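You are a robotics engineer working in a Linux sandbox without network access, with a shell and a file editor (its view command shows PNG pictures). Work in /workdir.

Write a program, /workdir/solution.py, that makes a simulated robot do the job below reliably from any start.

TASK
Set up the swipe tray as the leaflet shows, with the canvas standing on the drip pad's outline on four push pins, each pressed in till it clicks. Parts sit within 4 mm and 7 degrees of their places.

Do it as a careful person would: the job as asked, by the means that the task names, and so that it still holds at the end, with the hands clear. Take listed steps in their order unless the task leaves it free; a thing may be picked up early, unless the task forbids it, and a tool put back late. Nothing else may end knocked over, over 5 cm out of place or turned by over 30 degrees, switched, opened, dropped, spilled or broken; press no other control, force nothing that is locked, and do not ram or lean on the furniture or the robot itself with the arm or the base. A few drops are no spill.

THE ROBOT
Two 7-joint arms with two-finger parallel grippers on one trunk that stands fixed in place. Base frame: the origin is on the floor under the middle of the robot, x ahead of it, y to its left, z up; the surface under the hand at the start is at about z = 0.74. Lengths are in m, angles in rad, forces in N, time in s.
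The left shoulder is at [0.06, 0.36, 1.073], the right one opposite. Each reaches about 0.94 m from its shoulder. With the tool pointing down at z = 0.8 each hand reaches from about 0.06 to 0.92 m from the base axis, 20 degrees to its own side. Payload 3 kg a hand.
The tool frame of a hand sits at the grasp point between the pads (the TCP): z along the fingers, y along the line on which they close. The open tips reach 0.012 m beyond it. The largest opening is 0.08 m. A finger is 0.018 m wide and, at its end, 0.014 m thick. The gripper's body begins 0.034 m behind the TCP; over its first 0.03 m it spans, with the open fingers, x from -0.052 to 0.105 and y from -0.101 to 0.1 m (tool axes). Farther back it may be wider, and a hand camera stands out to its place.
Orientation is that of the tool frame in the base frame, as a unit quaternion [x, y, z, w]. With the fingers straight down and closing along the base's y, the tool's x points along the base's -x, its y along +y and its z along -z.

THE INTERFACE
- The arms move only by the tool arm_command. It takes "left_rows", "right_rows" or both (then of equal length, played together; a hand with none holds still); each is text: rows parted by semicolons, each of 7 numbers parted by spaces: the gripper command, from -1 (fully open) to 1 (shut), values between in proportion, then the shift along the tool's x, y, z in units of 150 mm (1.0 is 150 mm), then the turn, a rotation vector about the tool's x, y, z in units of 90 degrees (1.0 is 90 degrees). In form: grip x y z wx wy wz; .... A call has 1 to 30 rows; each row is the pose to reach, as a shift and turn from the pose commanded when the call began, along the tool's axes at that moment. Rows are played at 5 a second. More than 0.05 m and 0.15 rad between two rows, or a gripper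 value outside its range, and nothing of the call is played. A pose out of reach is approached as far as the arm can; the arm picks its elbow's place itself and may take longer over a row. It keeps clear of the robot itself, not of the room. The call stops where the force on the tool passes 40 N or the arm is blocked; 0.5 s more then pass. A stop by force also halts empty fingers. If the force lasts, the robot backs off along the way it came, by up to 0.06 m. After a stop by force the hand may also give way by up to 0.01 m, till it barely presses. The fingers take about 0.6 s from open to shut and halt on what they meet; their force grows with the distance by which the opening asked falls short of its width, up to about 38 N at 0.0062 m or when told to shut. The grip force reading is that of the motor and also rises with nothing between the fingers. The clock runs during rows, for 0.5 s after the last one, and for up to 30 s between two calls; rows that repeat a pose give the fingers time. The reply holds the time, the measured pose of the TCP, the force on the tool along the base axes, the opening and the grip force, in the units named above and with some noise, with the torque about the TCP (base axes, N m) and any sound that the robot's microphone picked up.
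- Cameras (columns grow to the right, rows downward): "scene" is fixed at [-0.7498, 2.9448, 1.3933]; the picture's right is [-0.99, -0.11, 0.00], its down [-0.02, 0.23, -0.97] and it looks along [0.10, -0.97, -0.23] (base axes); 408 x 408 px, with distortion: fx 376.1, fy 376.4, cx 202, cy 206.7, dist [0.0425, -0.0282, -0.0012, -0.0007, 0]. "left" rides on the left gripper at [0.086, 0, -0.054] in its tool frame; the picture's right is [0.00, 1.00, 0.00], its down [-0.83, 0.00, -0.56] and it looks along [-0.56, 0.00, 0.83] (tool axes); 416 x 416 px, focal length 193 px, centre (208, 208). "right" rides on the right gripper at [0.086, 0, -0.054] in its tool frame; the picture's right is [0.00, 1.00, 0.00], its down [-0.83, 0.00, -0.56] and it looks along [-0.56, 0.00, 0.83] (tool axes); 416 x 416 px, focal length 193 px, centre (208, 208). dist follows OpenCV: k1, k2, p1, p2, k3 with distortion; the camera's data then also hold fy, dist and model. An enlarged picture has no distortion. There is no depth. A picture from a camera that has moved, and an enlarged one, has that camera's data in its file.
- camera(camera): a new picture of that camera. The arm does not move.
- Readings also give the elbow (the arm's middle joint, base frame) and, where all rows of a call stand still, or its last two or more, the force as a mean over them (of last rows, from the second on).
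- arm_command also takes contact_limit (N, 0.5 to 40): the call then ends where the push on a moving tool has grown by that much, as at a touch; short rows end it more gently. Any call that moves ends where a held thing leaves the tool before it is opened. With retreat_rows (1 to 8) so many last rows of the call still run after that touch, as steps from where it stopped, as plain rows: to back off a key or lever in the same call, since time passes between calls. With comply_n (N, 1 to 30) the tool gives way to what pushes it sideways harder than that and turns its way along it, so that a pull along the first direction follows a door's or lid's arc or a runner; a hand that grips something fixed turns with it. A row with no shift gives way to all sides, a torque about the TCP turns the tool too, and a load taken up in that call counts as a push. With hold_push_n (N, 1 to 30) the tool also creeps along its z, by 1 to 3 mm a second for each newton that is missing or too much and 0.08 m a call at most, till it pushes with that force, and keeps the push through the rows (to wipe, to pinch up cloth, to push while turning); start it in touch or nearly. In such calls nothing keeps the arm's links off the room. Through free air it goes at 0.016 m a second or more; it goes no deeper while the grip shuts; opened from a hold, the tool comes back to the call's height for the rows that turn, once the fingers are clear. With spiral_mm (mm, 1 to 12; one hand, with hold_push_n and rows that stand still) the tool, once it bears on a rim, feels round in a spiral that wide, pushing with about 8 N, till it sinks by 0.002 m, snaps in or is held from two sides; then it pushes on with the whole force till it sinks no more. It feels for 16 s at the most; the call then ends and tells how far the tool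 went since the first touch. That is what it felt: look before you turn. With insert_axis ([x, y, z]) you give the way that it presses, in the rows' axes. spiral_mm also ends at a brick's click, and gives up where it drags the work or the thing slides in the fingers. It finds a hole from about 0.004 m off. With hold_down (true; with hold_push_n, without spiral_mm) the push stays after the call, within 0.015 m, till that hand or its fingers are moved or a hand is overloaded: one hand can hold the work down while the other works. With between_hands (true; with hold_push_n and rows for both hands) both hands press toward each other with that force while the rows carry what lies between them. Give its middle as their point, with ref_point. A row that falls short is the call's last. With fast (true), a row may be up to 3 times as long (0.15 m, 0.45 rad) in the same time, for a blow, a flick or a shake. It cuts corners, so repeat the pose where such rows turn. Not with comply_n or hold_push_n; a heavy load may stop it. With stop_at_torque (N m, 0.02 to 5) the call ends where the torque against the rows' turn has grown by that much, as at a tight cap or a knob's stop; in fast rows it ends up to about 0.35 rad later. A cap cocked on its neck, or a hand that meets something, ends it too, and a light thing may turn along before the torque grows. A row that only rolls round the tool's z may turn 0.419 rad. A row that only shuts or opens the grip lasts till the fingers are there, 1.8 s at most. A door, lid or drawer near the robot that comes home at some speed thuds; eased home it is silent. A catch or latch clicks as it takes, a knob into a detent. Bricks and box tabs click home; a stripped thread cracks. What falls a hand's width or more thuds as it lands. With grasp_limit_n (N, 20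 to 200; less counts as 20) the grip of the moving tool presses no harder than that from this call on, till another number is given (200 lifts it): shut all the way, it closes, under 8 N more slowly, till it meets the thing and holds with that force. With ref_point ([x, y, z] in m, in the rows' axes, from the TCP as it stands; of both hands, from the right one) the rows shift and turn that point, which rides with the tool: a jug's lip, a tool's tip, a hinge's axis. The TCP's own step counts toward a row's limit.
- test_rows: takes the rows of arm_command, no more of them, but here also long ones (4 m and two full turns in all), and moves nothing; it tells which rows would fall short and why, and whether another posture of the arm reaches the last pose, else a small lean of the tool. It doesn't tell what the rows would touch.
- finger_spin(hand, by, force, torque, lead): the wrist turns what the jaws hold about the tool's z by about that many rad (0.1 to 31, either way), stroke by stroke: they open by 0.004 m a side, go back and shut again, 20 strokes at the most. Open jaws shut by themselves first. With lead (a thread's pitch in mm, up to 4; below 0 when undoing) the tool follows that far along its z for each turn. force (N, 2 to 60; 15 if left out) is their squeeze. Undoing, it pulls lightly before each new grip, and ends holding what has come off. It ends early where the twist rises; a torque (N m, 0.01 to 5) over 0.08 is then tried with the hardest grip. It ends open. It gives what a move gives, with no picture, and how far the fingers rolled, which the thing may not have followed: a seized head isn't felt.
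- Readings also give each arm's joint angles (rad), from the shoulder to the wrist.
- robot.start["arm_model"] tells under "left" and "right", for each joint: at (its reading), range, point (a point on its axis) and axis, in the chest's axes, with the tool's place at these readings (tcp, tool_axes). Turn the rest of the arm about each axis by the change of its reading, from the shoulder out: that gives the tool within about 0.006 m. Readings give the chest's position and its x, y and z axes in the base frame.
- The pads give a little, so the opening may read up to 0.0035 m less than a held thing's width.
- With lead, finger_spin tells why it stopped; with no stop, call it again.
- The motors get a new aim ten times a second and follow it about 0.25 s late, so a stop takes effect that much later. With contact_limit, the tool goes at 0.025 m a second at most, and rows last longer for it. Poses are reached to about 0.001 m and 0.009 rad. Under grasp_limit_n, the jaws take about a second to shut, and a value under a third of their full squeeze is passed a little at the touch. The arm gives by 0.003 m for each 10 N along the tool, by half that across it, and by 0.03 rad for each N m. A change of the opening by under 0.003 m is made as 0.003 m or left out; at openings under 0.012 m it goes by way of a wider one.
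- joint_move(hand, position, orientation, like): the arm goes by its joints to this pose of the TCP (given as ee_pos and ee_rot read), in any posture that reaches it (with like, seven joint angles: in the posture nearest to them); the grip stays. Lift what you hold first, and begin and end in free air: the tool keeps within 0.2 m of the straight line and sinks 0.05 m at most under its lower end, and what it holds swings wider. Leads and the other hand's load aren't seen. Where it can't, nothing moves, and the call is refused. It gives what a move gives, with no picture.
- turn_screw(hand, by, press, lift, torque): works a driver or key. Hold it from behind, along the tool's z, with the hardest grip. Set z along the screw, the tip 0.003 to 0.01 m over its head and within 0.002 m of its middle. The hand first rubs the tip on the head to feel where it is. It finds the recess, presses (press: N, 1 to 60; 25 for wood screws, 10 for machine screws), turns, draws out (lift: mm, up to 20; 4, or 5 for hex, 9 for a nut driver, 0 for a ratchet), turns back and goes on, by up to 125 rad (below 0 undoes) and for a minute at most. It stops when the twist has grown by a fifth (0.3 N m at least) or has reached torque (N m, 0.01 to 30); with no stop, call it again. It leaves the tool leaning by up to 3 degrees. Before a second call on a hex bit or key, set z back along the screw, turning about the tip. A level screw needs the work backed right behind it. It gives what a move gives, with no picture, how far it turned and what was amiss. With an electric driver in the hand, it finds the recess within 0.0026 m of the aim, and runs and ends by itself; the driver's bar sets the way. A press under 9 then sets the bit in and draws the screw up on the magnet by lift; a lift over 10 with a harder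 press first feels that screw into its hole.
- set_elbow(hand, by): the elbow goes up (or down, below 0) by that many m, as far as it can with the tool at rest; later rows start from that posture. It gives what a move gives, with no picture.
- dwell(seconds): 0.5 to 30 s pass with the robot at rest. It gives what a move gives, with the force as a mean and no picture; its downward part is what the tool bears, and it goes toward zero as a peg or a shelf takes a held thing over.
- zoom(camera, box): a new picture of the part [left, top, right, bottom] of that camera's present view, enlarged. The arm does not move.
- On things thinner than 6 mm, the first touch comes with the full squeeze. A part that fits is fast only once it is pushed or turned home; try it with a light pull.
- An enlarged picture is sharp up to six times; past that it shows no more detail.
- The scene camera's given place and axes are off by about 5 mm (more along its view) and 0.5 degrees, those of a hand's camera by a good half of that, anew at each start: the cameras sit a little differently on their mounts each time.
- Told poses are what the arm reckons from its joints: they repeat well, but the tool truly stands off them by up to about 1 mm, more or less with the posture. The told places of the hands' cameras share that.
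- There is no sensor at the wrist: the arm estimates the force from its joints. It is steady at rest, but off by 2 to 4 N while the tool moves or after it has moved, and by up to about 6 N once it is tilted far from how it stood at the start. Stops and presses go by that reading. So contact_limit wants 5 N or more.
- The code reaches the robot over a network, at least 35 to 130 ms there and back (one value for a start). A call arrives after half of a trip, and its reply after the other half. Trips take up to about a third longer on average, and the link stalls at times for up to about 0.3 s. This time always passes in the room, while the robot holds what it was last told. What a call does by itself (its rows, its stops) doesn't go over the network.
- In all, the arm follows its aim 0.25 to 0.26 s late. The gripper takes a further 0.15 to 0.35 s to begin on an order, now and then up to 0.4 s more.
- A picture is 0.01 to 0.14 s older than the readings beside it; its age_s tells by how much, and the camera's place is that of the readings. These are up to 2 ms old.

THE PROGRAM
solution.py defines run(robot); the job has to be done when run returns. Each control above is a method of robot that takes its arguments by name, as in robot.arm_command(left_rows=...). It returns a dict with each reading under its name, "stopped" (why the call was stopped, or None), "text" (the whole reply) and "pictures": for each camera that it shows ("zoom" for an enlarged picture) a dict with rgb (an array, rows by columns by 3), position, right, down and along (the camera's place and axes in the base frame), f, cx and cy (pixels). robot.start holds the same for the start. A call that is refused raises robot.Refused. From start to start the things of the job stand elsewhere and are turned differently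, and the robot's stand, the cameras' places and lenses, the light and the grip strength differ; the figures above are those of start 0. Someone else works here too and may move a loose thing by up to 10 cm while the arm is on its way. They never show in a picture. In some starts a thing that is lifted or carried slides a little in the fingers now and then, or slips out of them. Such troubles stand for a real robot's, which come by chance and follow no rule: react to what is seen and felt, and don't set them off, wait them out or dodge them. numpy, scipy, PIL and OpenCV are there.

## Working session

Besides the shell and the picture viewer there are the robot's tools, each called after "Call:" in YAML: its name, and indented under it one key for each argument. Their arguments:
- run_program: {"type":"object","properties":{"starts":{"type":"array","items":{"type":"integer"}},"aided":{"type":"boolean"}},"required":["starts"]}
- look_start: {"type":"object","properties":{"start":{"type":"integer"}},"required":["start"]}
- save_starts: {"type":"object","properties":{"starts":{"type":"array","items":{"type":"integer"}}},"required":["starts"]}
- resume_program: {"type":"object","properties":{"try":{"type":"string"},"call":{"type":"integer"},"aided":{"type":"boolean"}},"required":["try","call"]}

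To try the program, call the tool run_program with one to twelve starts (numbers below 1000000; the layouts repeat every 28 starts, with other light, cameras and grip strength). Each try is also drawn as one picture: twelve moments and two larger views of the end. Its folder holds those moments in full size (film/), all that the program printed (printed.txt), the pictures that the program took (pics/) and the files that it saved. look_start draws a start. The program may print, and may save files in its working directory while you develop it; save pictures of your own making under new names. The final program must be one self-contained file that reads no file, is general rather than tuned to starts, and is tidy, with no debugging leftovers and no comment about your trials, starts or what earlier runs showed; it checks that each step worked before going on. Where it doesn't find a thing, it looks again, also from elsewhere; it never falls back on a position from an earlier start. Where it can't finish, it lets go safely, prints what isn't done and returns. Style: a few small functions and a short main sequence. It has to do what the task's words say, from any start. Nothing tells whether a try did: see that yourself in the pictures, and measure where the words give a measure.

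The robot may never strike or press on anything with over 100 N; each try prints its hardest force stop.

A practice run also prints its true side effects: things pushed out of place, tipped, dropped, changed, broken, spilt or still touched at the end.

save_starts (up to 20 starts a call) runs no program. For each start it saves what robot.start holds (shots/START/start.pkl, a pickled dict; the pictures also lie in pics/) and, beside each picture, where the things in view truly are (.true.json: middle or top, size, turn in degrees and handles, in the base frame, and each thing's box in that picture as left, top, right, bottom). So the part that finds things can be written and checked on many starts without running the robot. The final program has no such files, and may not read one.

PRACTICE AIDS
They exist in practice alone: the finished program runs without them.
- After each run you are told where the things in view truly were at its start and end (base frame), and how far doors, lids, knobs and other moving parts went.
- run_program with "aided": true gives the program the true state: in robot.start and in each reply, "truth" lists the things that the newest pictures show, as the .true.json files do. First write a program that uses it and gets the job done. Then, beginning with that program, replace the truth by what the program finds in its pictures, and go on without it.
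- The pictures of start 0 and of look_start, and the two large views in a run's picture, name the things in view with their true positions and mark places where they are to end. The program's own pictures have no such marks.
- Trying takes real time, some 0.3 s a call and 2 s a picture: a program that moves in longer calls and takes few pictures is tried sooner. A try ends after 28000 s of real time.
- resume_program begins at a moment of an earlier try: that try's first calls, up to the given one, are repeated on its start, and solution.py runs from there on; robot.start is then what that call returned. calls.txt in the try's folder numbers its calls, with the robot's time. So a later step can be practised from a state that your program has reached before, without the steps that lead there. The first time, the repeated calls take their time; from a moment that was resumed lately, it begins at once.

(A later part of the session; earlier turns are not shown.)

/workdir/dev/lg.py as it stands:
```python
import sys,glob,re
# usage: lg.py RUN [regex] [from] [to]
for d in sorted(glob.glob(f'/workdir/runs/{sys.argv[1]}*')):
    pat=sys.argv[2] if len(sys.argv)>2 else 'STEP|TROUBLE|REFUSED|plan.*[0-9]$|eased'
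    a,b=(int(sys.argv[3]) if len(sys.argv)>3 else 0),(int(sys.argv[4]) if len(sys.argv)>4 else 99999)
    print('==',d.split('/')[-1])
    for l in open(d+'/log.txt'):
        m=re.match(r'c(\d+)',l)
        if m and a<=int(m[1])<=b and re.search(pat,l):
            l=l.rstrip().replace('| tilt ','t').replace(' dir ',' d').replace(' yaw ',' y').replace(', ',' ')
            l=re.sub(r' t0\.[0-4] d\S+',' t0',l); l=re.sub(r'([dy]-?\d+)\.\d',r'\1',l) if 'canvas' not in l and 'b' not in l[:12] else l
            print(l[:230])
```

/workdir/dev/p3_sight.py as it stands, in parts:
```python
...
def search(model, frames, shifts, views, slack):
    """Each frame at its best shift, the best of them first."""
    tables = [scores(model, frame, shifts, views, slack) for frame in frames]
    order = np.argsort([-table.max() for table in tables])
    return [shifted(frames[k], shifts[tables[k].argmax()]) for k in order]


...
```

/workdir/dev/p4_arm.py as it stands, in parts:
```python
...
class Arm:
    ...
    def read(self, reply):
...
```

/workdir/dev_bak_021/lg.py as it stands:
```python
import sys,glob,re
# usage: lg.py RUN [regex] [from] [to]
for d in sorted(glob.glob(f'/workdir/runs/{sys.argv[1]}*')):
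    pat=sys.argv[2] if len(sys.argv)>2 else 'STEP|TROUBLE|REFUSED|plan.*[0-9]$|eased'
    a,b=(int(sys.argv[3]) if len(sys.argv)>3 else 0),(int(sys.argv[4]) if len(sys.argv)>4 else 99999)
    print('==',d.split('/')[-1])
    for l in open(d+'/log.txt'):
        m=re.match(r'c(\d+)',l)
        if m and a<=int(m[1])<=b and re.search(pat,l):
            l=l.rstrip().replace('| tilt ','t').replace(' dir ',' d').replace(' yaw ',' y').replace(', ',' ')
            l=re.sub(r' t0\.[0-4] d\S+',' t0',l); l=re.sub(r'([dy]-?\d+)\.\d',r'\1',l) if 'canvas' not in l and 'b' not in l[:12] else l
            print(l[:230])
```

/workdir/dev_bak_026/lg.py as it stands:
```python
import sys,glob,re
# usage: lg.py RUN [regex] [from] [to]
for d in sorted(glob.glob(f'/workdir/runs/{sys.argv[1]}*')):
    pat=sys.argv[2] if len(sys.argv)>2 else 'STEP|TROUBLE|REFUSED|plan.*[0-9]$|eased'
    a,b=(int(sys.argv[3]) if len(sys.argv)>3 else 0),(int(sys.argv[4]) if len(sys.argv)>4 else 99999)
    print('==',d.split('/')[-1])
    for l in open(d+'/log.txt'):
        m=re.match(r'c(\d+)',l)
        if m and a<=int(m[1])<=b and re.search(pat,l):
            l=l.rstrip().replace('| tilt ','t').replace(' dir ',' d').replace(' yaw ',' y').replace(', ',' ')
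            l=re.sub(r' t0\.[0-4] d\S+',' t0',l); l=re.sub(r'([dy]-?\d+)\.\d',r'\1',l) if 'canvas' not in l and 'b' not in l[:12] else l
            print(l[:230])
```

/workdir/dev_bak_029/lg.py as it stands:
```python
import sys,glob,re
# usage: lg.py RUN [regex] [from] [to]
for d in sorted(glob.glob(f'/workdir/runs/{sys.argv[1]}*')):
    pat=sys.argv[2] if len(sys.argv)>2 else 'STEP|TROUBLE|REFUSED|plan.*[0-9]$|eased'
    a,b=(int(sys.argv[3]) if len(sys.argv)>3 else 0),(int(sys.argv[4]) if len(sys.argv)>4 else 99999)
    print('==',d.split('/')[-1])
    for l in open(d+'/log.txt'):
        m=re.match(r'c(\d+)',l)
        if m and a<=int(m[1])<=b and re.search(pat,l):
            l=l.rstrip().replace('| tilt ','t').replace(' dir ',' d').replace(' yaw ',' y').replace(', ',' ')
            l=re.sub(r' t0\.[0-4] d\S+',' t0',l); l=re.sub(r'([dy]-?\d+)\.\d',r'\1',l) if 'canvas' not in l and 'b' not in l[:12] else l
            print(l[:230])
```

```bash
cd /workdir; cat > /tmp/cv.py <<'E'
import sys,re
L=open(f'/workdir/runs/{sys.argv[1]}/log.txt').read().split('\n')
i=[k for k,l in enumerate(L) if 'STEP stand_canvas' in l][0]
print('==',sys.argv[1],[re.sub(r' \w+:\d+.*','',l) for l in L[:i] if 'TROUBLE' in l]); n=0
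for l in L[i:]:
    if re.search('TROUB|INJ|SLIP|inspect|drag |found canvas|heard',l) and n<int(sys.argv[2]): n+=1; print(re.sub(r'ERR.*#','#',l).replace('| tilt ','t').replace(' dir ',' d').replace(' yaw ',' y')[:150])
E
python3 /tmp/cv.py 030_start21 12; python3 /tmp/cv.py 030_start19 9; python3 /tmp/cv.py 030_start20 9; python3 /tmp/cv.py 030_start18 6; python3 dev/lg.py 030_start10 'lifted|gripped' 0 300 | cut -c1-120 | head -30
```

```text
== 030_start21 []
c344 inspect canvas [478.1 63.8 761.0 t0.3 d-34.0 y-89.7] 0.7058 [-0.0, 0.1, -0.0] [] #69
c364 INJECTED DROP canvas [469.1 66.6 973.1 t132.5 d-179.8 y-90.1] 
c365     arm_command ['heard: thud, thud, thud'] 
c365 TROUBLE injected drop let_fall:2076 < swing:2090 < travel:719 < go:691 < stand_up:1830 < stand_canvas:1883 < persist:2059 
c386 found canvas 0 [487.1 76.0 782.9 t180.0 d100.0 y-80.0] 0.8352 
c390 inspect canvas [493.6 79.8 783.9 t179.4 d108.7 y-79.7] 0.6974 [6.5, 3.8, 1.0] [] #76
c401 inspect canvas [476.2 88.2 783.4 t179.6 d74.2 y-89.6] 0.7906 [-0.0, 8.5, -0.5] [] #78
c401 TROUBLE the canvas cannot be pushed to its place nudge:1874 < stand_canvas:1893 < persist:2059 
c417 found canvas 0 [475.6 86.9 783.7 t180.0 d-90.0 y90.0] 0.8652 
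c421 inspect canvas [476.1 88.2 783.4 t179.6 d65.3 y90.4] 0.7707 [0.5, 1.3, -0.3] [] #83
c421 TROUBLE the canvas cannot be pushed to its place nudge:1874 < stand_canvas:1893 < persist:2059 
c437 found canvas 0 [475.3 87.1 783.1 t180.0 d-90.0 y90.0] 0.8681 
== 030_start19 []
c356 inspect canvas [477.5 -38.6 761.1 t0.0 d-113.4 y90.3] 0.7231 [-0.3, -0.3, -0.3] [] #72
c364 INJECTED DROP canvas [479.6 -47.8 994.2 t32.8 d173.6 y89.7] 
c365     arm_command ['heard: thud, thud, thud, thud'] 
c365 TROUBLE injected drop let_fall:2076 < swing:2090 < travel:719 < go:691 < hand_over:1807 < stand_canvas:1881 < persist:2059 
c385 found canvas 0 [508.8 -57.4 761.0 t0.0 d0.0 y90.0] 0.8411 
c389 inspect canvas [504.6 -53.1 761.0 t0.2 d117.9 y92.1] 0.7033 [-4.2, 4.3, -0.0] [] #77
c393 drag canvas [504.6 -53.1 761.0 t0.2 d117.9 y92.1] [550.4 25.4 803.2 t180.0 d0.0 y-150.0] [-13.9, 5.7, 0.0] [550.9 25.3 806.2 t179.7 d15.0 y-150.0
c400 inspect canvas [504.8 -52.8 761.0 t0.2 d146.3 y92.2] 0.6922 [13.8, -5.5, 1.8] [] #78
c404 drag canvas [504.8 -52.8 761.0 t0.2 d146.3 y92.2] [459.1 -131.3 803.4 t180.0 d0.0 y180.0] [-13.9, 5.7, 0.0] [458.9 -131.4 805.7 t179.5 d-90.2 y17
== 030_start20 ['c101 TROUBLE the pin cannot be put down as it is held']
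c378 inspect canvas [477.0 16.8 761.8 t0.5 d-25.7 y90.1] 0.6922 [0.1, 0.4, 0.5] [] #72
c386 INJECTED DROP canvas [491.0 -12.9 960.6 t21.7 d156.2 y90.6] 
c387     arm_command ['heard: thud, thud, thud'] 
c387 TROUBLE injected drop let_fall:2076 < swing:2090 < travel:719 < go:691 < hand_over:1807 < stand_canvas:1881 < persist:2059 
c405 found canvas 0 [498.3 -17.2 760.2 t0.0 d0.0 y-90.0] 0.8559 
c409 inspect canvas [501.5 -18.0 761.3 t0.1 d-170.8 y-88.9] 0.6943 [3.2, -0.9, 1.1] [] #77
c413 drag canvas [501.5 -18.0 761.3 t0.1 d-170.8 y-88.9] [501.5 -18.0 766.8 t180.0 d0.0 y-150.0] [-10.6, 10.6, 0.0] [501.4 -18.2 769.4 t179.7 d-48.4 y
c421 inspect canvas [492.2 -9.2 761.1 t0.1 d179.1 y-90.1] 0.7041 [-0.8, 0.6, -2.3] [] #78
c425 drag canvas [492.2 -9.2 761.1 t0.1 d179.1 y-90.1] [492.2 -9.2 766.7 t180.0 d0.0 y180.0] [0.0, 15.0, 0.0] [492.6 -9.4 769.1 t179.9 d90.0 y180.0] [
== 030_start18 []
c356 inspect canvas [427.8 63.7 761.3 t0.1 d-136.9 y-90.5] 0.7029 [0.3, -0.3, 0.1] [] #71
c376 INJECTED DROP canvas [426.8 65.1 981.4 t63.0 d179.7 y-90.0] 
c377     arm_command ['heard: thud, thud'] 
c377 TROUBLE injected drop let_fall:2076 < swing:2090 < travel:719 < go:691 < stand_up:1830 < stand_canvas:1883 < persist:2059 
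c398 found canvas 0 [459.2 21.5 760.4 t0.0 d0.0 y-110.0] 0.8487 
c402 inspect canvas [455.1 17.6 769.4 t4.0 d174.5 y-113.8] 0.7141 [-4.1, -3.9, 9.0] [] #78
== 030_start10
c62 gripped left canvas [500.1 382.5 765.2 t179.8 d44.9 y179.8] [-40.3 -62.7 7.9 t179.9 d29.9 y-0.2] 0.03 0.0247 8
c85 gripped left pin [758.7 133.5 761.5 t175.8 d76 y-165] [-4.1 -0.9 10.2 t90.1 d-59 y-118] 0.03061 0.0293 2
c86 lifted [-0.2 0.7 -1.5] -0.1
c103 gripped left pin [632.4 249.2 766.0 t156.2 d92 y92] [7.3 -0.3 9.6 t109.9 d-180 y180] 0.02208 0.0209 2
c104 lifted [-0.4 -0.3 2.1] 2.1
c121 gripped left pin [572.2 321.8 771.9 t150.3 d19 y-159] [-1.4 0.3 8.5 t170.4 d-2 y0] 0.02208 0.0211 2
c122 lifted [0.1 0.9 -0.5] 0.1
c153 gripped left pin [719.7 250.2 765.3 t155.6 d-7 y172] [-8.1 -0.7 9.3 t110.0 d0 y-0] 0.02208 0.0209 4
c154 lifted [-0.6 1.0 1.3] 1.2
c171 gripped left pin [579.2 264.0 772.0 t149.7 d-61 y119] [-1.4 0.6 8.8 t170.1 d-0 y-0] 0.02208 0.0209 2
c172 lifted [1.3 -0.5 0.6] 0.6
c203 gripped left pin [588.0 481.6 756.6 t156.4 d153 y154] [8.3 -0.1 10.0 t109.8 d180 y-179] 0.02208 0.0209 2
c204 lifted [0.1 -1.5 1.2] 0.3
c221 gripped left pin [580.3 310.7 771.5 t149.8 d59 y59] [1.4 -0.3 8.5 t170.0 d179 y-179] 0.02208 0.0206 2
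c222 lifted [-0.1 0.4 0.3] 0.8
c263 gripped left pin [685.6 383.9 781.9 t179.1 d29 y-134] [0.3 0.2 9.0 t179.6 d-179 y-134] 0.02208 0.0209 4
c264 lifted [2.6 -0.1 -6.1] 1.8
c266 lifted [-3.0 -2.5 -11.1] 1.8
c268 lifted [3.9 0.1 -7.2] 1.8
c270 lifted [-0.3 0.5 -11.8] 1.8
c272 lifted [0.1 -0.6 -12.3] 1.8
c274 lifted [0.7 -0.6 1.5] 1.8
```

```bash
cd /workdir; for s in 19 20 18 17; do echo == $s; grep -E 'INJ|SLIP|TROUB' runs/030_start$s/log.txt | sed 's/| tilt /t/; s/ dir / d/; s/ yaw / y/' | cut -c1-140 | head -7; done; python3 dev/lg.py 030_start19 'inspect|drag|gripped' 400 640 | cut -c1-150 | head -24;  python3 dev/lg.py 030_start20 . 86 102 | cut -c1-190
```

```text
== 19
c364 INJECTED DROP canvas [479.6 -47.8 994.2 t32.8 d173.6 y89.7] 
c365 TROUBLE injected drop let_fall:2076 < swing:2090 < travel:719 < go:691 < hand_over:1807 < stand_canvas:1881 < persist:2059 
c475 INJECTED DROP canvas [471.7 -34.5 983.0 t101.1 d180.0 y90.0] 
c476 TROUBLE injected drop let_fall:2076 < swing:2090 < travel:719 < go:691 < stand_up:1830 < stand_canvas:1883 < persist:2059 
c571 TROUBLE the left hand was held up reach:772 < nudge:1869 < stand_canvas:1893 < persist:2059 
c728 TROUBLE the canvas does not come to its place stand_canvas:1894 < persist:2059 
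c855 TROUBLE the canvas does not come to its place stand_canvas:1894 < persist:2059 
== 20
c101 TROUBLE the pin cannot be put down as it is held deliver:1595 < lay_off:1657 < advance:1679 < install:1689 < pin_canvas:1765 < persist:
c386 INJECTED DROP canvas [491.0 -12.9 960.6 t21.7 d156.2 y90.6] 
c387 TROUBLE injected drop let_fall:2076 < swing:2090 < travel:719 < go:691 < hand_over:1807 < stand_canvas:1881 < persist:2059 
c484 INJECTED DROP canvas [478.0 15.1 981.2 t66.3 d-179.8 y-89.8] 
c485 TROUBLE injected drop let_fall:2076 < swing:2090 < travel:719 < go:691 < stand_up:1830 < stand_canvas:1883 < persist:2059 
c510 TROUBLE the canvas cannot be pushed to its place nudge:1874 < stand_canvas:1893 < persist:2059 
c556 TROUBLE the canvas cannot be pushed to its place nudge:1874 < stand_canvas:1893 < persist:2059 
== 18
c376 INJECTED DROP canvas [426.8 65.1 981.4 t63.0 d179.7 y-90.0] 
c377 TROUBLE injected drop let_fall:2076 < swing:2090 < travel:719 < go:691 < stand_up:1830 < stand_canvas:1883 < persist:2059 
c464 TROUBLE the canvas does not come to sit install:1692 < lay_canvas:1701 < stand_canvas:1881 < persist:2059 
c549 TROUBLE the canvas does not come to sit install:1692 < lay_canvas:1701 < stand_canvas:1881 < persist:2059 
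c661 TROUBLE the canvas does not come to sit install:1692 < lay_canvas:1701 < stand_canvas:1881 < persist:2059 
c748 TROUBLE the canvas does not come to sit install:1692 < lay_canvas:1701 < stand_canvas:1881 < persist:2059 
c836 TROUBLE the canvas does not come to sit install:1692 < lay_canvas:1701 < stand_canvas:1881 < persist:2059 
== 17
c369 INJECTED DROP canvas [527.5 -84.6 980.6 t57.6 d-179.8 y90.2] 
c370 TROUBLE injected drop let_fall:2076 < swing:2090 < travel:719 < go:691 < stand_up:1830 < stand_canvas:1883 < persist:2059 
c406 TROUBLE the canvas cannot be pushed to its place nudge:1874 < stand_canvas:1893 < persist:2059 
c488 TROUBLE the canvas does not come to sit install:1692 < lay_canvas:1701 < stand_canvas:1881 < persist:2059 
c597 TROUBLE the canvas does not come to sit install:1692 < lay_canvas:1701 < stand_canvas:1881 < persist:2059 
c683 TROUBLE the canvas does not come to sit install:1692 < lay_canvas:1701 < stand_canvas:1881 < persist:2059 
c769 TROUBLE the canvas does not come to sit install:1692 < lay_canvas:1701 < stand_canvas:1881 < persist:2059 
== 030_start19
c400 inspect canvas [504.8 -52.8 761.0 t0 y92.2] 0.6922 [13.8 -5.5 1.8] [] ERR [-0.2 0.2 0.0] [-14.0 5.7 -1.8] tilt 0/0.2/0.2 #78
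c404 drag canvas [504.8 -52.8 761.0 t0 y92.2] [459.1 -131.3 803.4 t180.0 d0.0 y180.0] [-13.9 5.7 0.0] [458.9 -131.4 805.7 t179.5 d-90.2 y179.5] [-0.7 
c405 dragged [446.8 -126.2 805.5 t179.7 d-90 y179] [3.2 -2.2 6.0]
c412 inspect canvas [501.2 -53.2 760.8 t0 y90.7] 0.6963 [8.7 -5.5 -2.3] [] ERR [0.2 -0.2 -0.2] [-8.4 5.3 2.1] tilt 0/0.3/0.2 #79
c416 drag canvas [501.2 -53.2 760.8 t0 y90.7] [560.1 -125.2 803.7 t180.0 d0.0 y180.0] [-10.6 10.6 0.0] [560.6 -125.2 805.6 t179.6 d-123.6 y-179.9] [-0
c417 dragged [551.7 -116.1 805.2 t179.3 d-71 y-179] [4.6 -4.3 6.3]
c424 inspect canvas [497.5 -49.7 760.9 t0 y89.9] 0.7001 [4.7 -5.6 -1.4] [] ERR [0.5 0.3 -0.1] [-4.2 5.9 1.3] tilt 0/0.2/0.3 #80
c428 drag canvas [497.5 -49.7 760.9 t0 y-90.1] [497.5 -49.7 766.4 t180.0 d0.0 y180.0] [-5.7 13.9 0.0] [497.5 -50.2 769.5 t179.8 d44.9 y179.8] [-0.7 -0
c429 dragged [492.7 -38.6 769.3 t179.6 d-56 y179] [1.9 -4.5 5.1]
c436 inspect canvas [492.2 -38.3 760.9 t0 y89.2] 0.6966 [-0.5 0.3 -2.9] [] ERR [0.2 -0.3 -0.1] [0.7 -0.6 2.8] tilt 0/0.2/0.2 #81
c442 gripped left canvas [493.4 49.7 769.5 t179.9 d179.5 y179.0] [-0.4 -88.0 8.6 t179.7 d12.7 y89.8] 0.03 0.0248 8
c455 inspect canvas [477.9 -36.3 761.2 t0 y90.2] 0.7006 [0.5 -0.1 -0.4] [] ERR [-0.1 -0.3 0.2] [-0.6 -0.2 0.5] tilt 0/0.1/0.1 #85
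c461 gripped left canvas [477.9 52.4 769.5 t179.7 d26.8 y0.5] [-0.7 88.7 8.1 t179.8 d-20.4 y-89.7] 0.03 0.0248 8
c501 inspect canvas [477.4 -28.4 775.9 t178.9 d-93.3 y-90.0] 0.5406 [13.4 7.3 -8.0] [] ERR [153.4 90.6 25.9] [139.9 83.3 33.9] tilt 143/178.9/180.0 #9
c512 inspect canvas [476.0 -28.1 775.1 t178.8 d-117.4 y-90.2] 0.527 [-1.4 5.7 -0.8] [] ERR [152.0 90.9 25.1] [153.4 85.2 25.9] tilt 143/178.8/178.9 #9
c523 inspect canvas [482.6 -30.8 759.2 t179.5 d-13.2 y90.1] 0.7433 [6.6 2.9 -15.9] [] ERR [158.6 88.2 9.2] [152.0 85.3 25.1] tilt 143/179.5/178.8 #96
c534 inspect canvas [480.0 -32.7 759.4 t178.6 d-10.9 y90.2] 0.623 [1.4 -1.8 0.2] [] ERR [156.0 86.3 9.4] [154.5 88.2 9.2] tilt 143/178.6/179.5 #98
c545 inspect canvas [479.4 -31.5 759.2 t178.2 d-4.8 y-89.8] 0.6121 [1.7 1.2 -0.2] [] ERR [155.4 87.5 9.2] [153.7 86.3 9.4] tilt 143/178.2/178.6 #100
c556 inspect canvas [478.8 -32.2 754.3 t179.1 d-164.8 y-89.8] 0.5694 [-0.6 2.3 -4.9] [] ERR [154.8 86.8 4.3] [155.4 84.5 9.2] tilt 143/179.1/178.2 #10
c567 inspect canvas [470.7 -31.0 757.8 t179.6 d-101.7 y90.1] 0.6536 [-8.1 3.8 3.5] [] ERR [146.7 88.0 7.8] [154.8 84.2 4.3] tilt 143/179.6/179.1 #104
c614 inspect navy pot [433.3 -324.8 770.5 t0 y3] 0.7997 [-5.6 7.3 -0.3] [] ERR [-0.7 0.2 -0.5] [4.9 -7.0 -0.1] tilt 0/0.3/0.0 #112
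c625 inspect canvas [473.0 -28.3 775.6 t178.4 d-75.3 y90.2] 0.5893 [8.7 7.3 -8.1] [] ERR [149.0 92.7 25.6] [140.3 85.4 33.7] tilt 145/178.4/180.0 #114
c636 inspect canvas [482.0 -33.4 759.5 t179.4 d-21.0 y-89.9] 0.7141 [9.0 0.3 -16.1] [] ERR [158.0 87.6 9.5] [149.0 87.3 25.6] tilt 145/179.4/178.4 #11
== 030_start20
c86 inspect canvas [476.2 16.5 761.6 t0.6 d-18.1 y-89.8] 0.6509 [-0.6 0.2 0.2] [] ERR [-0.8 0.5 0.6] [-0.2 0.3 0.4] tilt 0/0.6/0.3 #18
c90 inspect pin [675.9 238.0 759.9 t93.9 d-78 y137] 0.6261 [1.8 -1.3 -6.2] [] ERR [-0.0 -0.1 -0.8] [0.8 -0.8 1.3] tilt 94/93.9/41.0 #19
c90 plan pin 0 left inf
c90 plan pin 0 right inf
c90 plan pin 1 left inf
c90 plan pin 1 right inf
c90 plan pin 3 left 2.581
c94 confirm [675.9 238.3 759.9 t93.9 d-78 y101] 0.7619 [-0.0 0.3 -0.0] #20
c96 gripped left pin [676.6 238.2 766.2 t176.0 d102 y116] [-0.3 -0.8 6.3 t90.0 d-165 y142] 0.02824 0.0234 2
c97 lifted [-0.3 -0.1 -0.9] -0.1
c98 carry 13 [777.5 793.2 767.4 777.5]
c100 board [476.7 15.8 753.1 t0 y0.1] 0.6869 0.6869 [-0.1 -0.1 0.0] #21
c101 in hand pin [5.5 -1.8 4.7 t46.3 d-170 y-1] 0.4178 0.6145 [5.8 -1.0 -1.7] 44.01 0.0236 ERR [-5.6 4.1 4.5] [-1.4 2.4 -0.9] tilt 95/137.6/93.9 #22
c101 TROUBLE the pin cannot be put down as it is held deliver:1595 < lay_off:1657 < advance:1679 < install:1689 < pin_canvas:1765 < persist:2059
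```

```bash
cd /workdir && ls dev && wc -l dev/p*.py && cat dev/p1_core.py dev/p2_shapes.py dev/p3_sight.py
```

```text
b.sh
base.py
cal0.py
census.py
dbg.py
ed.py
ef.py
ev.py
lay.py
layouts.pkl
layouts.py
lg.py
mock.py
p1_core.py
p2_shapes.py
p3_sight.py
p4_arm.py
p4b_ground.py
p5_things.py
p6_scene.py
p7_handle.py
p8_steps.py
p9_main.py
rs.sh
st.py
stub.py
sv.py
t1.py
t2.py
t3.py
vw.py
x_drop.py
x_once.py
  101 dev/p1_core.py
  124 dev/p2_shapes.py
  296 dev/p3_sight.py
  251 dev/p4_arm.py
   56 dev/p4b_ground.py
  190 dev/p5_things.py
  277 dev/p6_scene.py
  397 dev/p7_handle.py
  251 dev/p8_steps.py
   42 dev/p9_main.py
 1985 total
"""Set up the swipe tray: pins into the canvas, canvas onto the pad, pots, card and stylus."""
import contextlib
import functools
import itertools
import math

import cv2
import numpy as np
from scipy import ndimage, optimize, spatial
from scipy.spatial.transform import Rotation

X, Y, Z = np.eye(3)
DOWN = np.diag([-1.0, 1.0, -1.0])


# ---------------------------------------------------------------- geometry

class Trouble(Exception):
    """A step went otherwise than planned."""


class OutOfReach(Trouble):
    """An arm cannot get to where it was sent."""


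def unit(v):
    v = np.asarray(v, float)
    return v / np.maximum(np.linalg.norm(v, axis=-1, keepdims=True), 1e-12)


def turn(axis, degrees):
    return Rotation.from_rotvec(unit(axis) * np.radians(degrees)).as_matrix()


def angle(a, b):
    return np.degrees(np.arccos(np.clip(unit(a) @ unit(b), -1, 1)))


def pose(position=(0, 0, 0), axes=np.eye(3)):
    matrix = np.eye(4)
    matrix[:3, :3], matrix[:3, 3] = axes, position
    return matrix


def twist(values):
    """The pose given by a shift and a rotation vector."""
    return pose(values[:3], Rotation.from_rotvec(values[3:6]).as_matrix())


def untwist(frame):
    return np.r_[frame[:3, 3], Rotation.from_matrix(frame[:3, :3]).as_rotvec()]


def inverse(frame):
    return pose(-frame[:3, :3].T @ frame[:3, 3], frame[:3, :3].T)


def apply(frame, points):
    return np.asarray(points, float) @ frame[:3, :3].T + frame[:3, 3]


def shifted(frame, shift):
    return pose(frame[:3, 3] + shift, frame[:3, :3])


def heading(frame):
    return np.degrees(np.arctan2(frame[1, 0], frame[0, 0]))


def apart(first, second, metres, degrees):
    """Whether two frames differ by more than that."""
    off = untwist(inverse(first) @ second)
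    return np.linalg.norm(off[:3]) > metres or np.degrees(np.linalg.norm(off[3:])) > degrees


def midway(first, second):
    return first @ twist(untwist(inverse(first) @ second) / 2)


def between(start, end, step=0.04, degrees=7.5):
    """Poses along the straight way from start (left out) to end."""
    way = untwist(inverse(start) @ end)
    count = max(np.linalg.norm(way[:3]) / step, np.degrees(np.linalg.norm(way[3:])) / degrees, 1)
    return [start @ twist(way * part) for part in np.linspace(0, 1, int(np.ceil(count)) + 1)[1:]]


def mm(*values):
    return np.array(values, float) / 1000


def aligning(source, target):
    """The least rotation that takes one direction to another."""
    return Rotation.align_vectors([target], [source])[0].as_matrix()


def grid(*ranges):
    return np.stack(np.meshgrid(*ranges, indexing="ij"), -1).reshape(-1, len(ranges))


def spaced(low, high, step):
    return np.linspace(low, high, int(np.ceil((high - low) / step - 1e-6)) + 1)


# ---------------------------------------------------------------- shapes (given in mm)

class Block:
    """A box, by its extent along x, y and z."""

    def __init__(self, *spans):
        self.low, self.high = mm(*spans).T

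    def holds(self, points):
        return np.all((points > self.low) & (points < self.high), -1)

    def surface(self, step):
        sides = [spaced(low, high, step) for low, high in zip(self.low, self.high)]
        return np.concatenate([grid(*sides[:k], sides[k][[0, -1]], *sides[k + 1:]) for k in range(3)])

    def curves(self, eye):
        ends = list(zip(self.low, self.high))
        lines = [grid(*ends[:k], spaced(*ends[k], 0.004)[1:-1], *ends[k + 1:]) for k in range(3)]
        return np.concatenate(lines), np.repeat(np.eye(3), [len(line) for line in lines], 0)


class Ridge(Block):
    """A box that narrows along x to a ridge at x = 0."""

    def surface(self, step):
        points = super().surface(step)
        points[:, 0] *= 1 - points[:, 2] / self.high[2]
        return points


class Rounded(Block):
    """A box swollen by a radius, which rounds its edges."""

    def __init__(self, *spans, radius):
        super().__init__(*spans)
        self.radius = radius / 1000

    def holds(self, points, slack=0):
        return np.linalg.norm(points - np.clip(points, self.low, self.high), axis=-1) < self.radius - slack

    def surface(self, step):
        points = super().surface(step)
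        return points + self.radius * unit((points >= self.high) * 1.0 - (points <= self.low))

    def curves(self, eye):
        points, tangents = super().curves(eye)
        out = self.radius * unit(np.cross(tangents, points - eye))
        points, tangents = joined((points + out, tangents), (points - out, tangents))
        outside = ~self.holds(points, 1e-6)
        return points[outside], tangents[outside]


class Lathe:
    """A solid of revolution about z, by heights and radii."""

    def __init__(self, *profile, at=(0, 0)):
        self.heights, self.radii = mm(*profile).T
        self.at = mm(*at, 0)

    def holds(self, points):
        points = points - self.at
        return np.hypot(points[..., 0], points[..., 1]) < np.interp(points[..., 2], self.heights, self.radii, -1, -1)

    def surface(self, step):
        corners = np.c_[np.r_[0, self.radii, 0], np.r_[self.heights[0], self.heights, self.heights[-1]]]
        profile = np.concatenate([a + np.outer(spaced(0, 1, step / (np.linalg.norm(b - a) + 1e-9)), b - a)
                                  for a, b in zip(corners, corners[1:])])
        return self.at + np.concatenate([ring(r, h, int(6.3 * r / step) + 3)[0] for r, h in profile])

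    def curves(self, eye):
        """The rims, and the lines along which the flanks turn away from the eye."""
        eye = eye - self.at
        found = [ring(r, h, int(2600 * r)) for r, h in zip(self.radii, self.heights)]
        for h, rise, r, flare in zip(self.heights, np.diff(self.heights), self.radii, np.diff(self.radii)):
            cosine = (r + flare / rise * (eye[2] - h)) / np.hypot(eye[0], eye[1])
            parts = spaced(0, 1, 0.002 / np.hypot(rise, flare))[1:-1, None]
            for sign in (-1, 1) if abs(cosine) < 1 else ():
                bearing = np.arctan2(eye[1], eye[0]) + sign * np.arccos(cosine)
                out = np.array([np.cos(bearing), np.sin(bearing), 0])
                line = flare * out + rise * Z
                found.append((r * out + h * Z + parts * line, unit(line) + 0 * parts))
        points, tangents = map(np.concatenate, zip(*found))
        return points + self.at, tangents


def ring(radius, height, count, at=(0, 0)):
    """Points on a level circle with their tangents, clockwise from above."""
    bearing = np.linspace(0, 2 * np.pi, count, endpoint=False)
    out = np.c_[np.cos(bearing), np.sin(bearing), 0 * bearing]
    return radius * out + [*at, height], np.cross(out, Z)


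def polygon(corners, step=0.008):
    """Points along a closed line with their tangents."""
    corners = np.asarray(corners, float)
    sides = [(a + np.outer(spaced(0, 1, step / np.linalg.norm(b - a))[1:-1], b - a), unit(b - a))
             for a, b in zip(corners, np.roll(corners, -1, 0))]
    return np.concatenate([p for p, _ in sides]), np.concatenate([t + 0 * p for p, t in sides])


def rectangle(xs, ys, height, step=0.008):
    return polygon(mm(*[(xs[i], ys[j], height) for i, j in ((0, 0), (0, 1), (1, 1), (1, 0))]), step)


def joined(*curves):
    return tuple(map(np.concatenate, zip(*curves)))


def skin_of(solids, step):
    return np.concatenate([solid.surface(step) for solid in solids])


def hand_blocks(opening):
    """The gripper in its tool frame: the fingers first, then the body with its cameras."""
    fingers = []
    for inner, outer, wide, zs in ((0, 15, 9, (-8, 11.3)), (5, 21, 10, (-17, -8)), (10, 26.5, 11, (-37, -17))):
        inner, outer = inner + 500 * opening + 0.01, outer + 500 * opening
        fingers += [Block((-wide, wide), ys, zs) for ys in ((inner, outer), (-outer, -inner))]
    body = [Block((-21, 21), (-104, 104), (-115, -36)), Block((-52, -28), (-17, 17), (-86, -48)),
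            Block((20, 80), (-6, 6), (-102, -70)), Block((76, 99), (-14, 14), (-86, -52)),
            Block((99, 111), (-14, 14), (-82, -63)), Lathe((-265, 50), (-110, 46))]
    return fingers, body


# ---------------------------------------------------------------- pictures

class View:
    """A picture with its camera, and a mask of what the hand leaves free."""

    def __init__(self, picture, mount, balance=1):
        self.rgb = np.asarray(picture["rgb"] * balance, np.float32)
        axes = np.column_stack([picture[name] for name in ("right", "down", "along")])
        self.told = pose(picture["position"], Rotation.from_matrix(axes).as_matrix())
        self.frame = self.told @ mount
        self.focal = picture["f"]
        self.centre = np.array([picture["cx"], picture["cy"]]) - 0.5
        self.free = np.ones(self.rgb.shape[:2], np.uint8)
        self.blurred, self.trust, self.screen = {}, 10, None

    @property
    def eye(self):
        return self.frame[:3, 3]

    def pixels(self, points):
        local = (np.asarray(points) - self.eye) @ self.frame[:3, :3]
        return self.centre + self.focal * local[..., :2] / np.maximum(local[..., 2:], 0.002)

    def screened(self, points):
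        """Which points lie behind the things on the view's map, if it has one."""
        if not self.screen:
            return np.zeros(len(points), bool)
        rays = points[:, None] + mm(*range(0, 60, 3))[:, None] * unit(self.eye - points)[:, None]
        return np.any(self.screen.height(rays) > np.maximum(rays[..., 2], self.screen.table + 0.014) + 0.002, 1)

    def hide(self, points):
        """Mask the convex outline of these points."""
        cv2.fillConvexPoly(self.free, cv2.convexHull(np.round(self.pixels(points)).astype(np.int32)), 0)
        self.blurred = {}

    def hide_hand(self, tool, opening):
        fingers, body = hand_blocks(opening)
        for block in fingers + body[:1]:
            self.hide(apply(tool, block.surface(1)))

    def colours(self, points, blur=0):
        """The colours seen at points in the room; NaN where they are hidden or outside."""
        blur = round(2 * blur) / 2
        if blur not in self.blurred:
            image = cv2.GaussianBlur(self.rgb, (0, 0), blur) if blur else self.rgb
            self.blurred[blur] = np.where(self.free[..., None], image, np.float32(np.nan))
        flat = self.pixels(points).reshape(-1, 2).astype(np.float32)
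        padded = np.resize(flat, (len(flat) // 2048 + 1, 2048, 2))
        found = cv2.remap(self.blurred[blur], padded, None, cv2.INTER_LINEAR, borderValue=(np.nan,) * 4)
        return found.reshape(-1, 3)[:len(flat)].reshape(np.shape(points))


def share(first, second, floor=25):
    return (first - second) / (first + second + floor)


def green(rgb):
    r, g, b = np.moveaxis(rgb, -1, 0)
    return np.clip(5 * np.minimum(share(g, r) - 0.03, 1.5 * share(g, b)), 0, 1)


def red(rgb):
    r, g, b = np.moveaxis(rgb, -1, 0)
    return np.clip(6 * (share(r, g) - 0.2), 0, 1) * np.clip(3 - 8 * share(g, b), 0, 1)


def purple(rgb):
    r, g, b = np.moveaxis(rgb, -1, 0)
    return np.clip(10 * np.minimum(share(b, g), 2 * share(r, g)), 0, 1)


def painted(paint):
    """A feature: how much a colour is like this glossy paint, in light or in shade, or under some glare."""
    def likeness(rgb, colour):
        shade = np.clip(rgb @ colour / (colour @ colour), 0.65, 1.35)[..., None] * colour
        spread = 0.03 + np.std(colour) / np.mean(colour) / 3
        return np.exp(-np.sum((rgb - shade) ** 2, -1) / np.sum(shade ** 2, -1) / spread ** 2)

    glaring = np.hypot(paint, 45)
    return lambda rgb: np.maximum(likeness(rgb, paint), 0.8 * likeness(rgb, glaring))


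def wooden(rgb):
    return 6 * share(rgb[..., 0], rgb[..., 2])


def bluish(rgb):
    return -wooden(rgb)


def bright(rgb):
    return np.log(rgb.mean(-1) + 10)


def dark(rgb):
    return -bright(rgb)


def edge_of(feature):
    """A cue: the feature is stronger inside an edge than outside."""
    return lambda inner, middle, outer: feature(inner) - feature(outer)


def line_of(feature):
    """A cue: the feature is stronger on a line than on both its sides."""
    return lambda inner, middle, outer: feature(middle) - np.maximum(feature(inner), feature(outer))


def any_edge(inner, middle, outer):
    return 4 * np.linalg.norm(share(inner, outer), axis=-1)


class Model:
    """What a thing looks like: solids whose outline shows by a cue, and marks that show by their own.

    A hollow thing gives the solids that it truly consists of as its walls."""

    def __init__(self, solids, cue=None, marks=(), walls=None):
        self.solids, self.cue, self.marks = solids, cue, marks
        self.skin, self.shell = skin_of(walls or solids, 0.002), skin_of(solids, 0.005)
        self.hull = self.shell[spatial.ConvexHull(self.shell).vertices]
        self.radius = np.linalg.norm(self.hull, axis=1).max()

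    def outline(self, eye):
        """The points of the silhouette with their outward normals, and those of the creases within it."""
        points, tangents = joined(*[solid.curves(eye) for solid in self.solids])
        rays = unit(points - eye)
        normals = unit(np.cross(tangents, rays))
        depths = 2 * self.radius * np.linspace(-1, 1, 41) ** 3
        along = points[:, None] + depths[:, None] * rays[:, None]
        outer, inner = (np.any([solid.holds(along + side * normals[:, None]) for solid in self.solids], 0)
                        for side in (0.0003, -0.0003))
        border = outer.any(1) != inner.any(1)
        crease = ~border & ~(outer & inner)[:, depths < -0.0005].any(1)
        normals = np.where(inner.any(1)[:, None], normals, -normals)
        return (points[border], normals[border]), (points[crease], normals[crease])

    def edges(self, frame, view, fine=False):
        """For each cue the points to look at, their normals across the line of sight, and its width."""
        eye = apply(inverse(frame), view.eye)
        found = []
        if self.cue:
            border, creases = self.outline(eye)
            found = [(*joined(border, creases), any_edge, 0) if fine else (*border, self.cue, 0)]
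        for (points, tangents), cue, width in self.marks if eye[2] > 0 or not self.cue else ():
            found.append((points, unit(np.cross(tangents, points - eye)), cue, width))
        return [(apply(frame, points), normals @ frame[:3, :3].T, cue, width)
                for points, normals, cue, width in found if len(points)]


def trace(view, points, normals, cue, width, reach):
    """How far along each normal the cue is strongest, and how strong it is there (NaN where hidden)."""
    pixel = np.linalg.norm(points.mean(0) - view.eye) / view.focal
    step = max(reach / 16, pixel / 4)
    gap = int(np.ceil(max(width, 1.3 * pixel, reach / 8) / step))
    count = max(int(reach / step), 3)
    offsets = step * np.arange(-count - gap, count + gap + 1)
    colours = view.colours(points[:, None] + offsets[:, None] * normals[:, None])
    colours = ndimage.convolve1d(colours, np.ones(gap | 1) / (gap | 1), axis=1, mode="nearest")
    response = cue(colours[:, :-2 * gap], colours[:, gap:-gap], colours[:, 2 * gap:])
    hidden = np.isnan(response[:, count - 1:count + 2]).any(1)
    response, offsets = np.nan_to_num(response), offsets[gap:-gap]
    best = (response / (response.max(1, keepdims=True) + 0.3) * (1 - 0.4 * (offsets / reach) ** 2)).argmax(1)
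    strength = response[np.arange(len(best)), best]
    near = np.abs(np.arange(len(offsets)) - best[:, None]) <= gap
    weights = near * np.maximum(response - 0.6 * strength[:, None], 0) + 1e-9
    return weights @ offsets / weights.sum(1), np.where(hidden, np.nan, strength)


def observe(model, frame, view, reach):
    """The model's edges in a view: points, normals, how far off they show and how clearly.

    Every fourth point behind a known thing stays in as unseen, or a model would gain by hiding."""
    found = []
    for points, normals, cue, width in model.edges(frame, view, fine=reach < 0.0012):
        offsets, strength = trace(view, points, normals, cue, width, reach)
        screened = view.screened(points)
        seen = ~np.isnan(strength) & (~screened | (np.arange(len(points)) % 4 == 0))
        weights = np.clip(5 * strength - 0.25, 0, 1) * ~screened
        found.append((points[seen], normals[seen], offsets[seen], weights[seen]))
    return joined(*found)


def levers(points, normals, frame):
    """How far points move along their normals for a small shift and turn of a frame that carries them."""
    return np.c_[normals, np.cross(points - frame[:3, 3], normals)]


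def nudged(frame, change):
    return pose(frame[:3, 3] + change[:3], twist(change)[:3, :3] @ frame[:3, :3])


def robust_solve(rows, offsets, weights, scale, stiffness):
    change = np.zeros(rows.shape[1])
    for spread in scale * np.array([2, 1, 0.7, 0.5, 0.4]):
        trust = weights / (1 + ((offsets - rows @ change) / spread) ** 2) ** 2
        change = np.linalg.solve(rows.T @ (rows * trust[:, None]) + np.diag(stiffness), rows.T @ (trust * offsets))
    return change


FREE = np.array([1, 1, 1, 1e-4, 1e-4, 1e-4]) * 0.02
LEVEL = FREE + [0, 0, 0, 1e6, 1e6, 0]
FLAT = LEVEL + [0, 0, 1e6, 0, 0, 0]
STIFF = np.repeat([8, 0.006], 3)
COARSE, FINE = (4, 3, 2, 1.5), (1.1, 1, 0.7)


def fit(model, frame, views, reaches, stiffness=FREE):
    """Move a model onto its edges in the views; gives its frame and the share of its edges that agree.

    Each view may slip a little against the others, as the arm's told poses do."""
    slips, trusts = np.zeros((len(views), 3)), np.repeat([view.trust for view in views], 3)
    for reach in mm(*reaches):
        found = []
        for own, slip, view in zip(np.eye(len(views)), slips, views):
            points, normals, offsets, weights = observe(model, shifted(frame, slip), view, reach)
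            found.append((np.c_[levers(points, normals, frame), np.kron(own, normals)], offsets, weights))
        rows, offsets, weights = joined(*found)
        change = robust_solve(rows, offsets, weights, reach / 2, np.r_[stiffness, trusts])
        frame, slips = nudged(frame, change), slips + change[6:].reshape(-1, 3)
    agree = weights * np.exp(-((offsets - rows @ change) / (0.4 * reach)) ** 2)
    return frame, agree.sum() / max(len(agree), 30)


def slide(model, frame, view, reaches):
    """A flat fit in one far view, rated by a free one, which allows for the camera's own error."""
    frame = fit(model, frame, [view], reaches, FLAT)[0]
    return frame, fit(model, frame, [view], (reaches[-1], 0.85 * reaches[-1]))[1]


def refit(model, frame, view, reaches):
    """A flat fit in one view, with the agreement in the direction where the edges agree least."""
    frame, agreement = fit(model, frame, [view], reaches, FLAT + STIFF / 4)
    _, normals, offsets, weights = observe(model, frame, view, 0.002)
    facing = (normals @ ring(1, 0, 24)[0].T) ** 2
    return frame, min(agreement, *((weights * (np.abs(offsets) < 0.001)) @ facing + 4) / (facing.sum(0) + 4))


def scores(model, frame, shifts, views, slack):
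    """How well the model's edges show within slack of their places, for each shift of its frame."""
    total, count = 0, 1e-9
    for view in views:
        pixel = np.linalg.norm(frame[:3, 3] - view.eye) / view.focal
        for points, normals, cue, width in model.edges(frame, view, fine=slack < 0.0012):
            pick = slice(None, None, int(len(points) * slack / 0.12) + 1)
            spots, across = points[pick] + shifts[:, None], max(width, slack, pixel) * normals[pick]
            response = cue(*view.colours(np.array([spots - across, spots, spots + across]), 0.4 * slack / pixel))
            total = total + np.nansum(np.sqrt(np.clip(response, 0, 1)), 1)
            count = count + np.sum(np.where(np.isnan(response), 0.3, 1), 1)
    return total / count + np.zeros(len(shifts))


def search(model, frames, shifts, views, slack):
    """Each frame at its best shift, the best of them first."""
    tables = [scores(model, frame, shifts, views, slack) for frame in frames]
    order = np.argsort([-table.max() for table in tables])
    return [shifted(frames[k], shifts[tables[k].argmax()]) for k in order]


def cube(step, count, depth=None):
    """Shifts on a lattice of step mm, count steps to each side."""
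    depth = count if depth is None else depth
    return grid(*[np.arange(-n, n + 1) * step / 1000 for n in (count, count, depth)])


def turned(frame, yaws):
    return [pose(frame[:3, 3], turn(Z, yaw) @ frame[:3, :3]) for yaw in yaws]


def best_of(fits):
    return max(fits, key=lambda found: found[1])


def polish(model, frame, views, stiffness=FREE):
    """A fine fit that also tries the near neighbours of a frame, since edges that lie close are easily mistaken."""
    best = fit(model, frame, views, FINE, stiffness)
    loose = np.diag(stiffness < 1)[3:][stiffness[3:] < 1] * 0.002 / model.radius
    shifts = cube(1.2, 3, 3 * (stiffness[2] < 1))
    for _ in range(3):
        frames = [nudged(best[0], change) for change in (np.zeros(6), *loose, *-loose)]
        starts = search(model, frames, shifts, views, 0.001)[:3]
        rival = best_of(fit(model, start, views, FINE, stiffness) for start in starts)
        if rival[1] < best[1] + 0.01:
            break
        best = rival
    return best


def locate(model, frames, shifts, views, stiffness=FREE):
    """The best fit from these frames and shifts, and its agreement. The first frame and level shifts get their chance."""
    starts = [frames[0], *search(model, frames, shifts[shifts[:, 2] == 0], views, 0.003)[:4],
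              *search(model, frames, shifts, views, 0.003)[:5]]
    fits = sorted((fit(model, start, views, COARSE + FINE, stiffness) for start in starts), key=lambda found: -found[1])
    return best_of(polish(model, frame, views, stiffness) for frame, _ in fits[:2])
```

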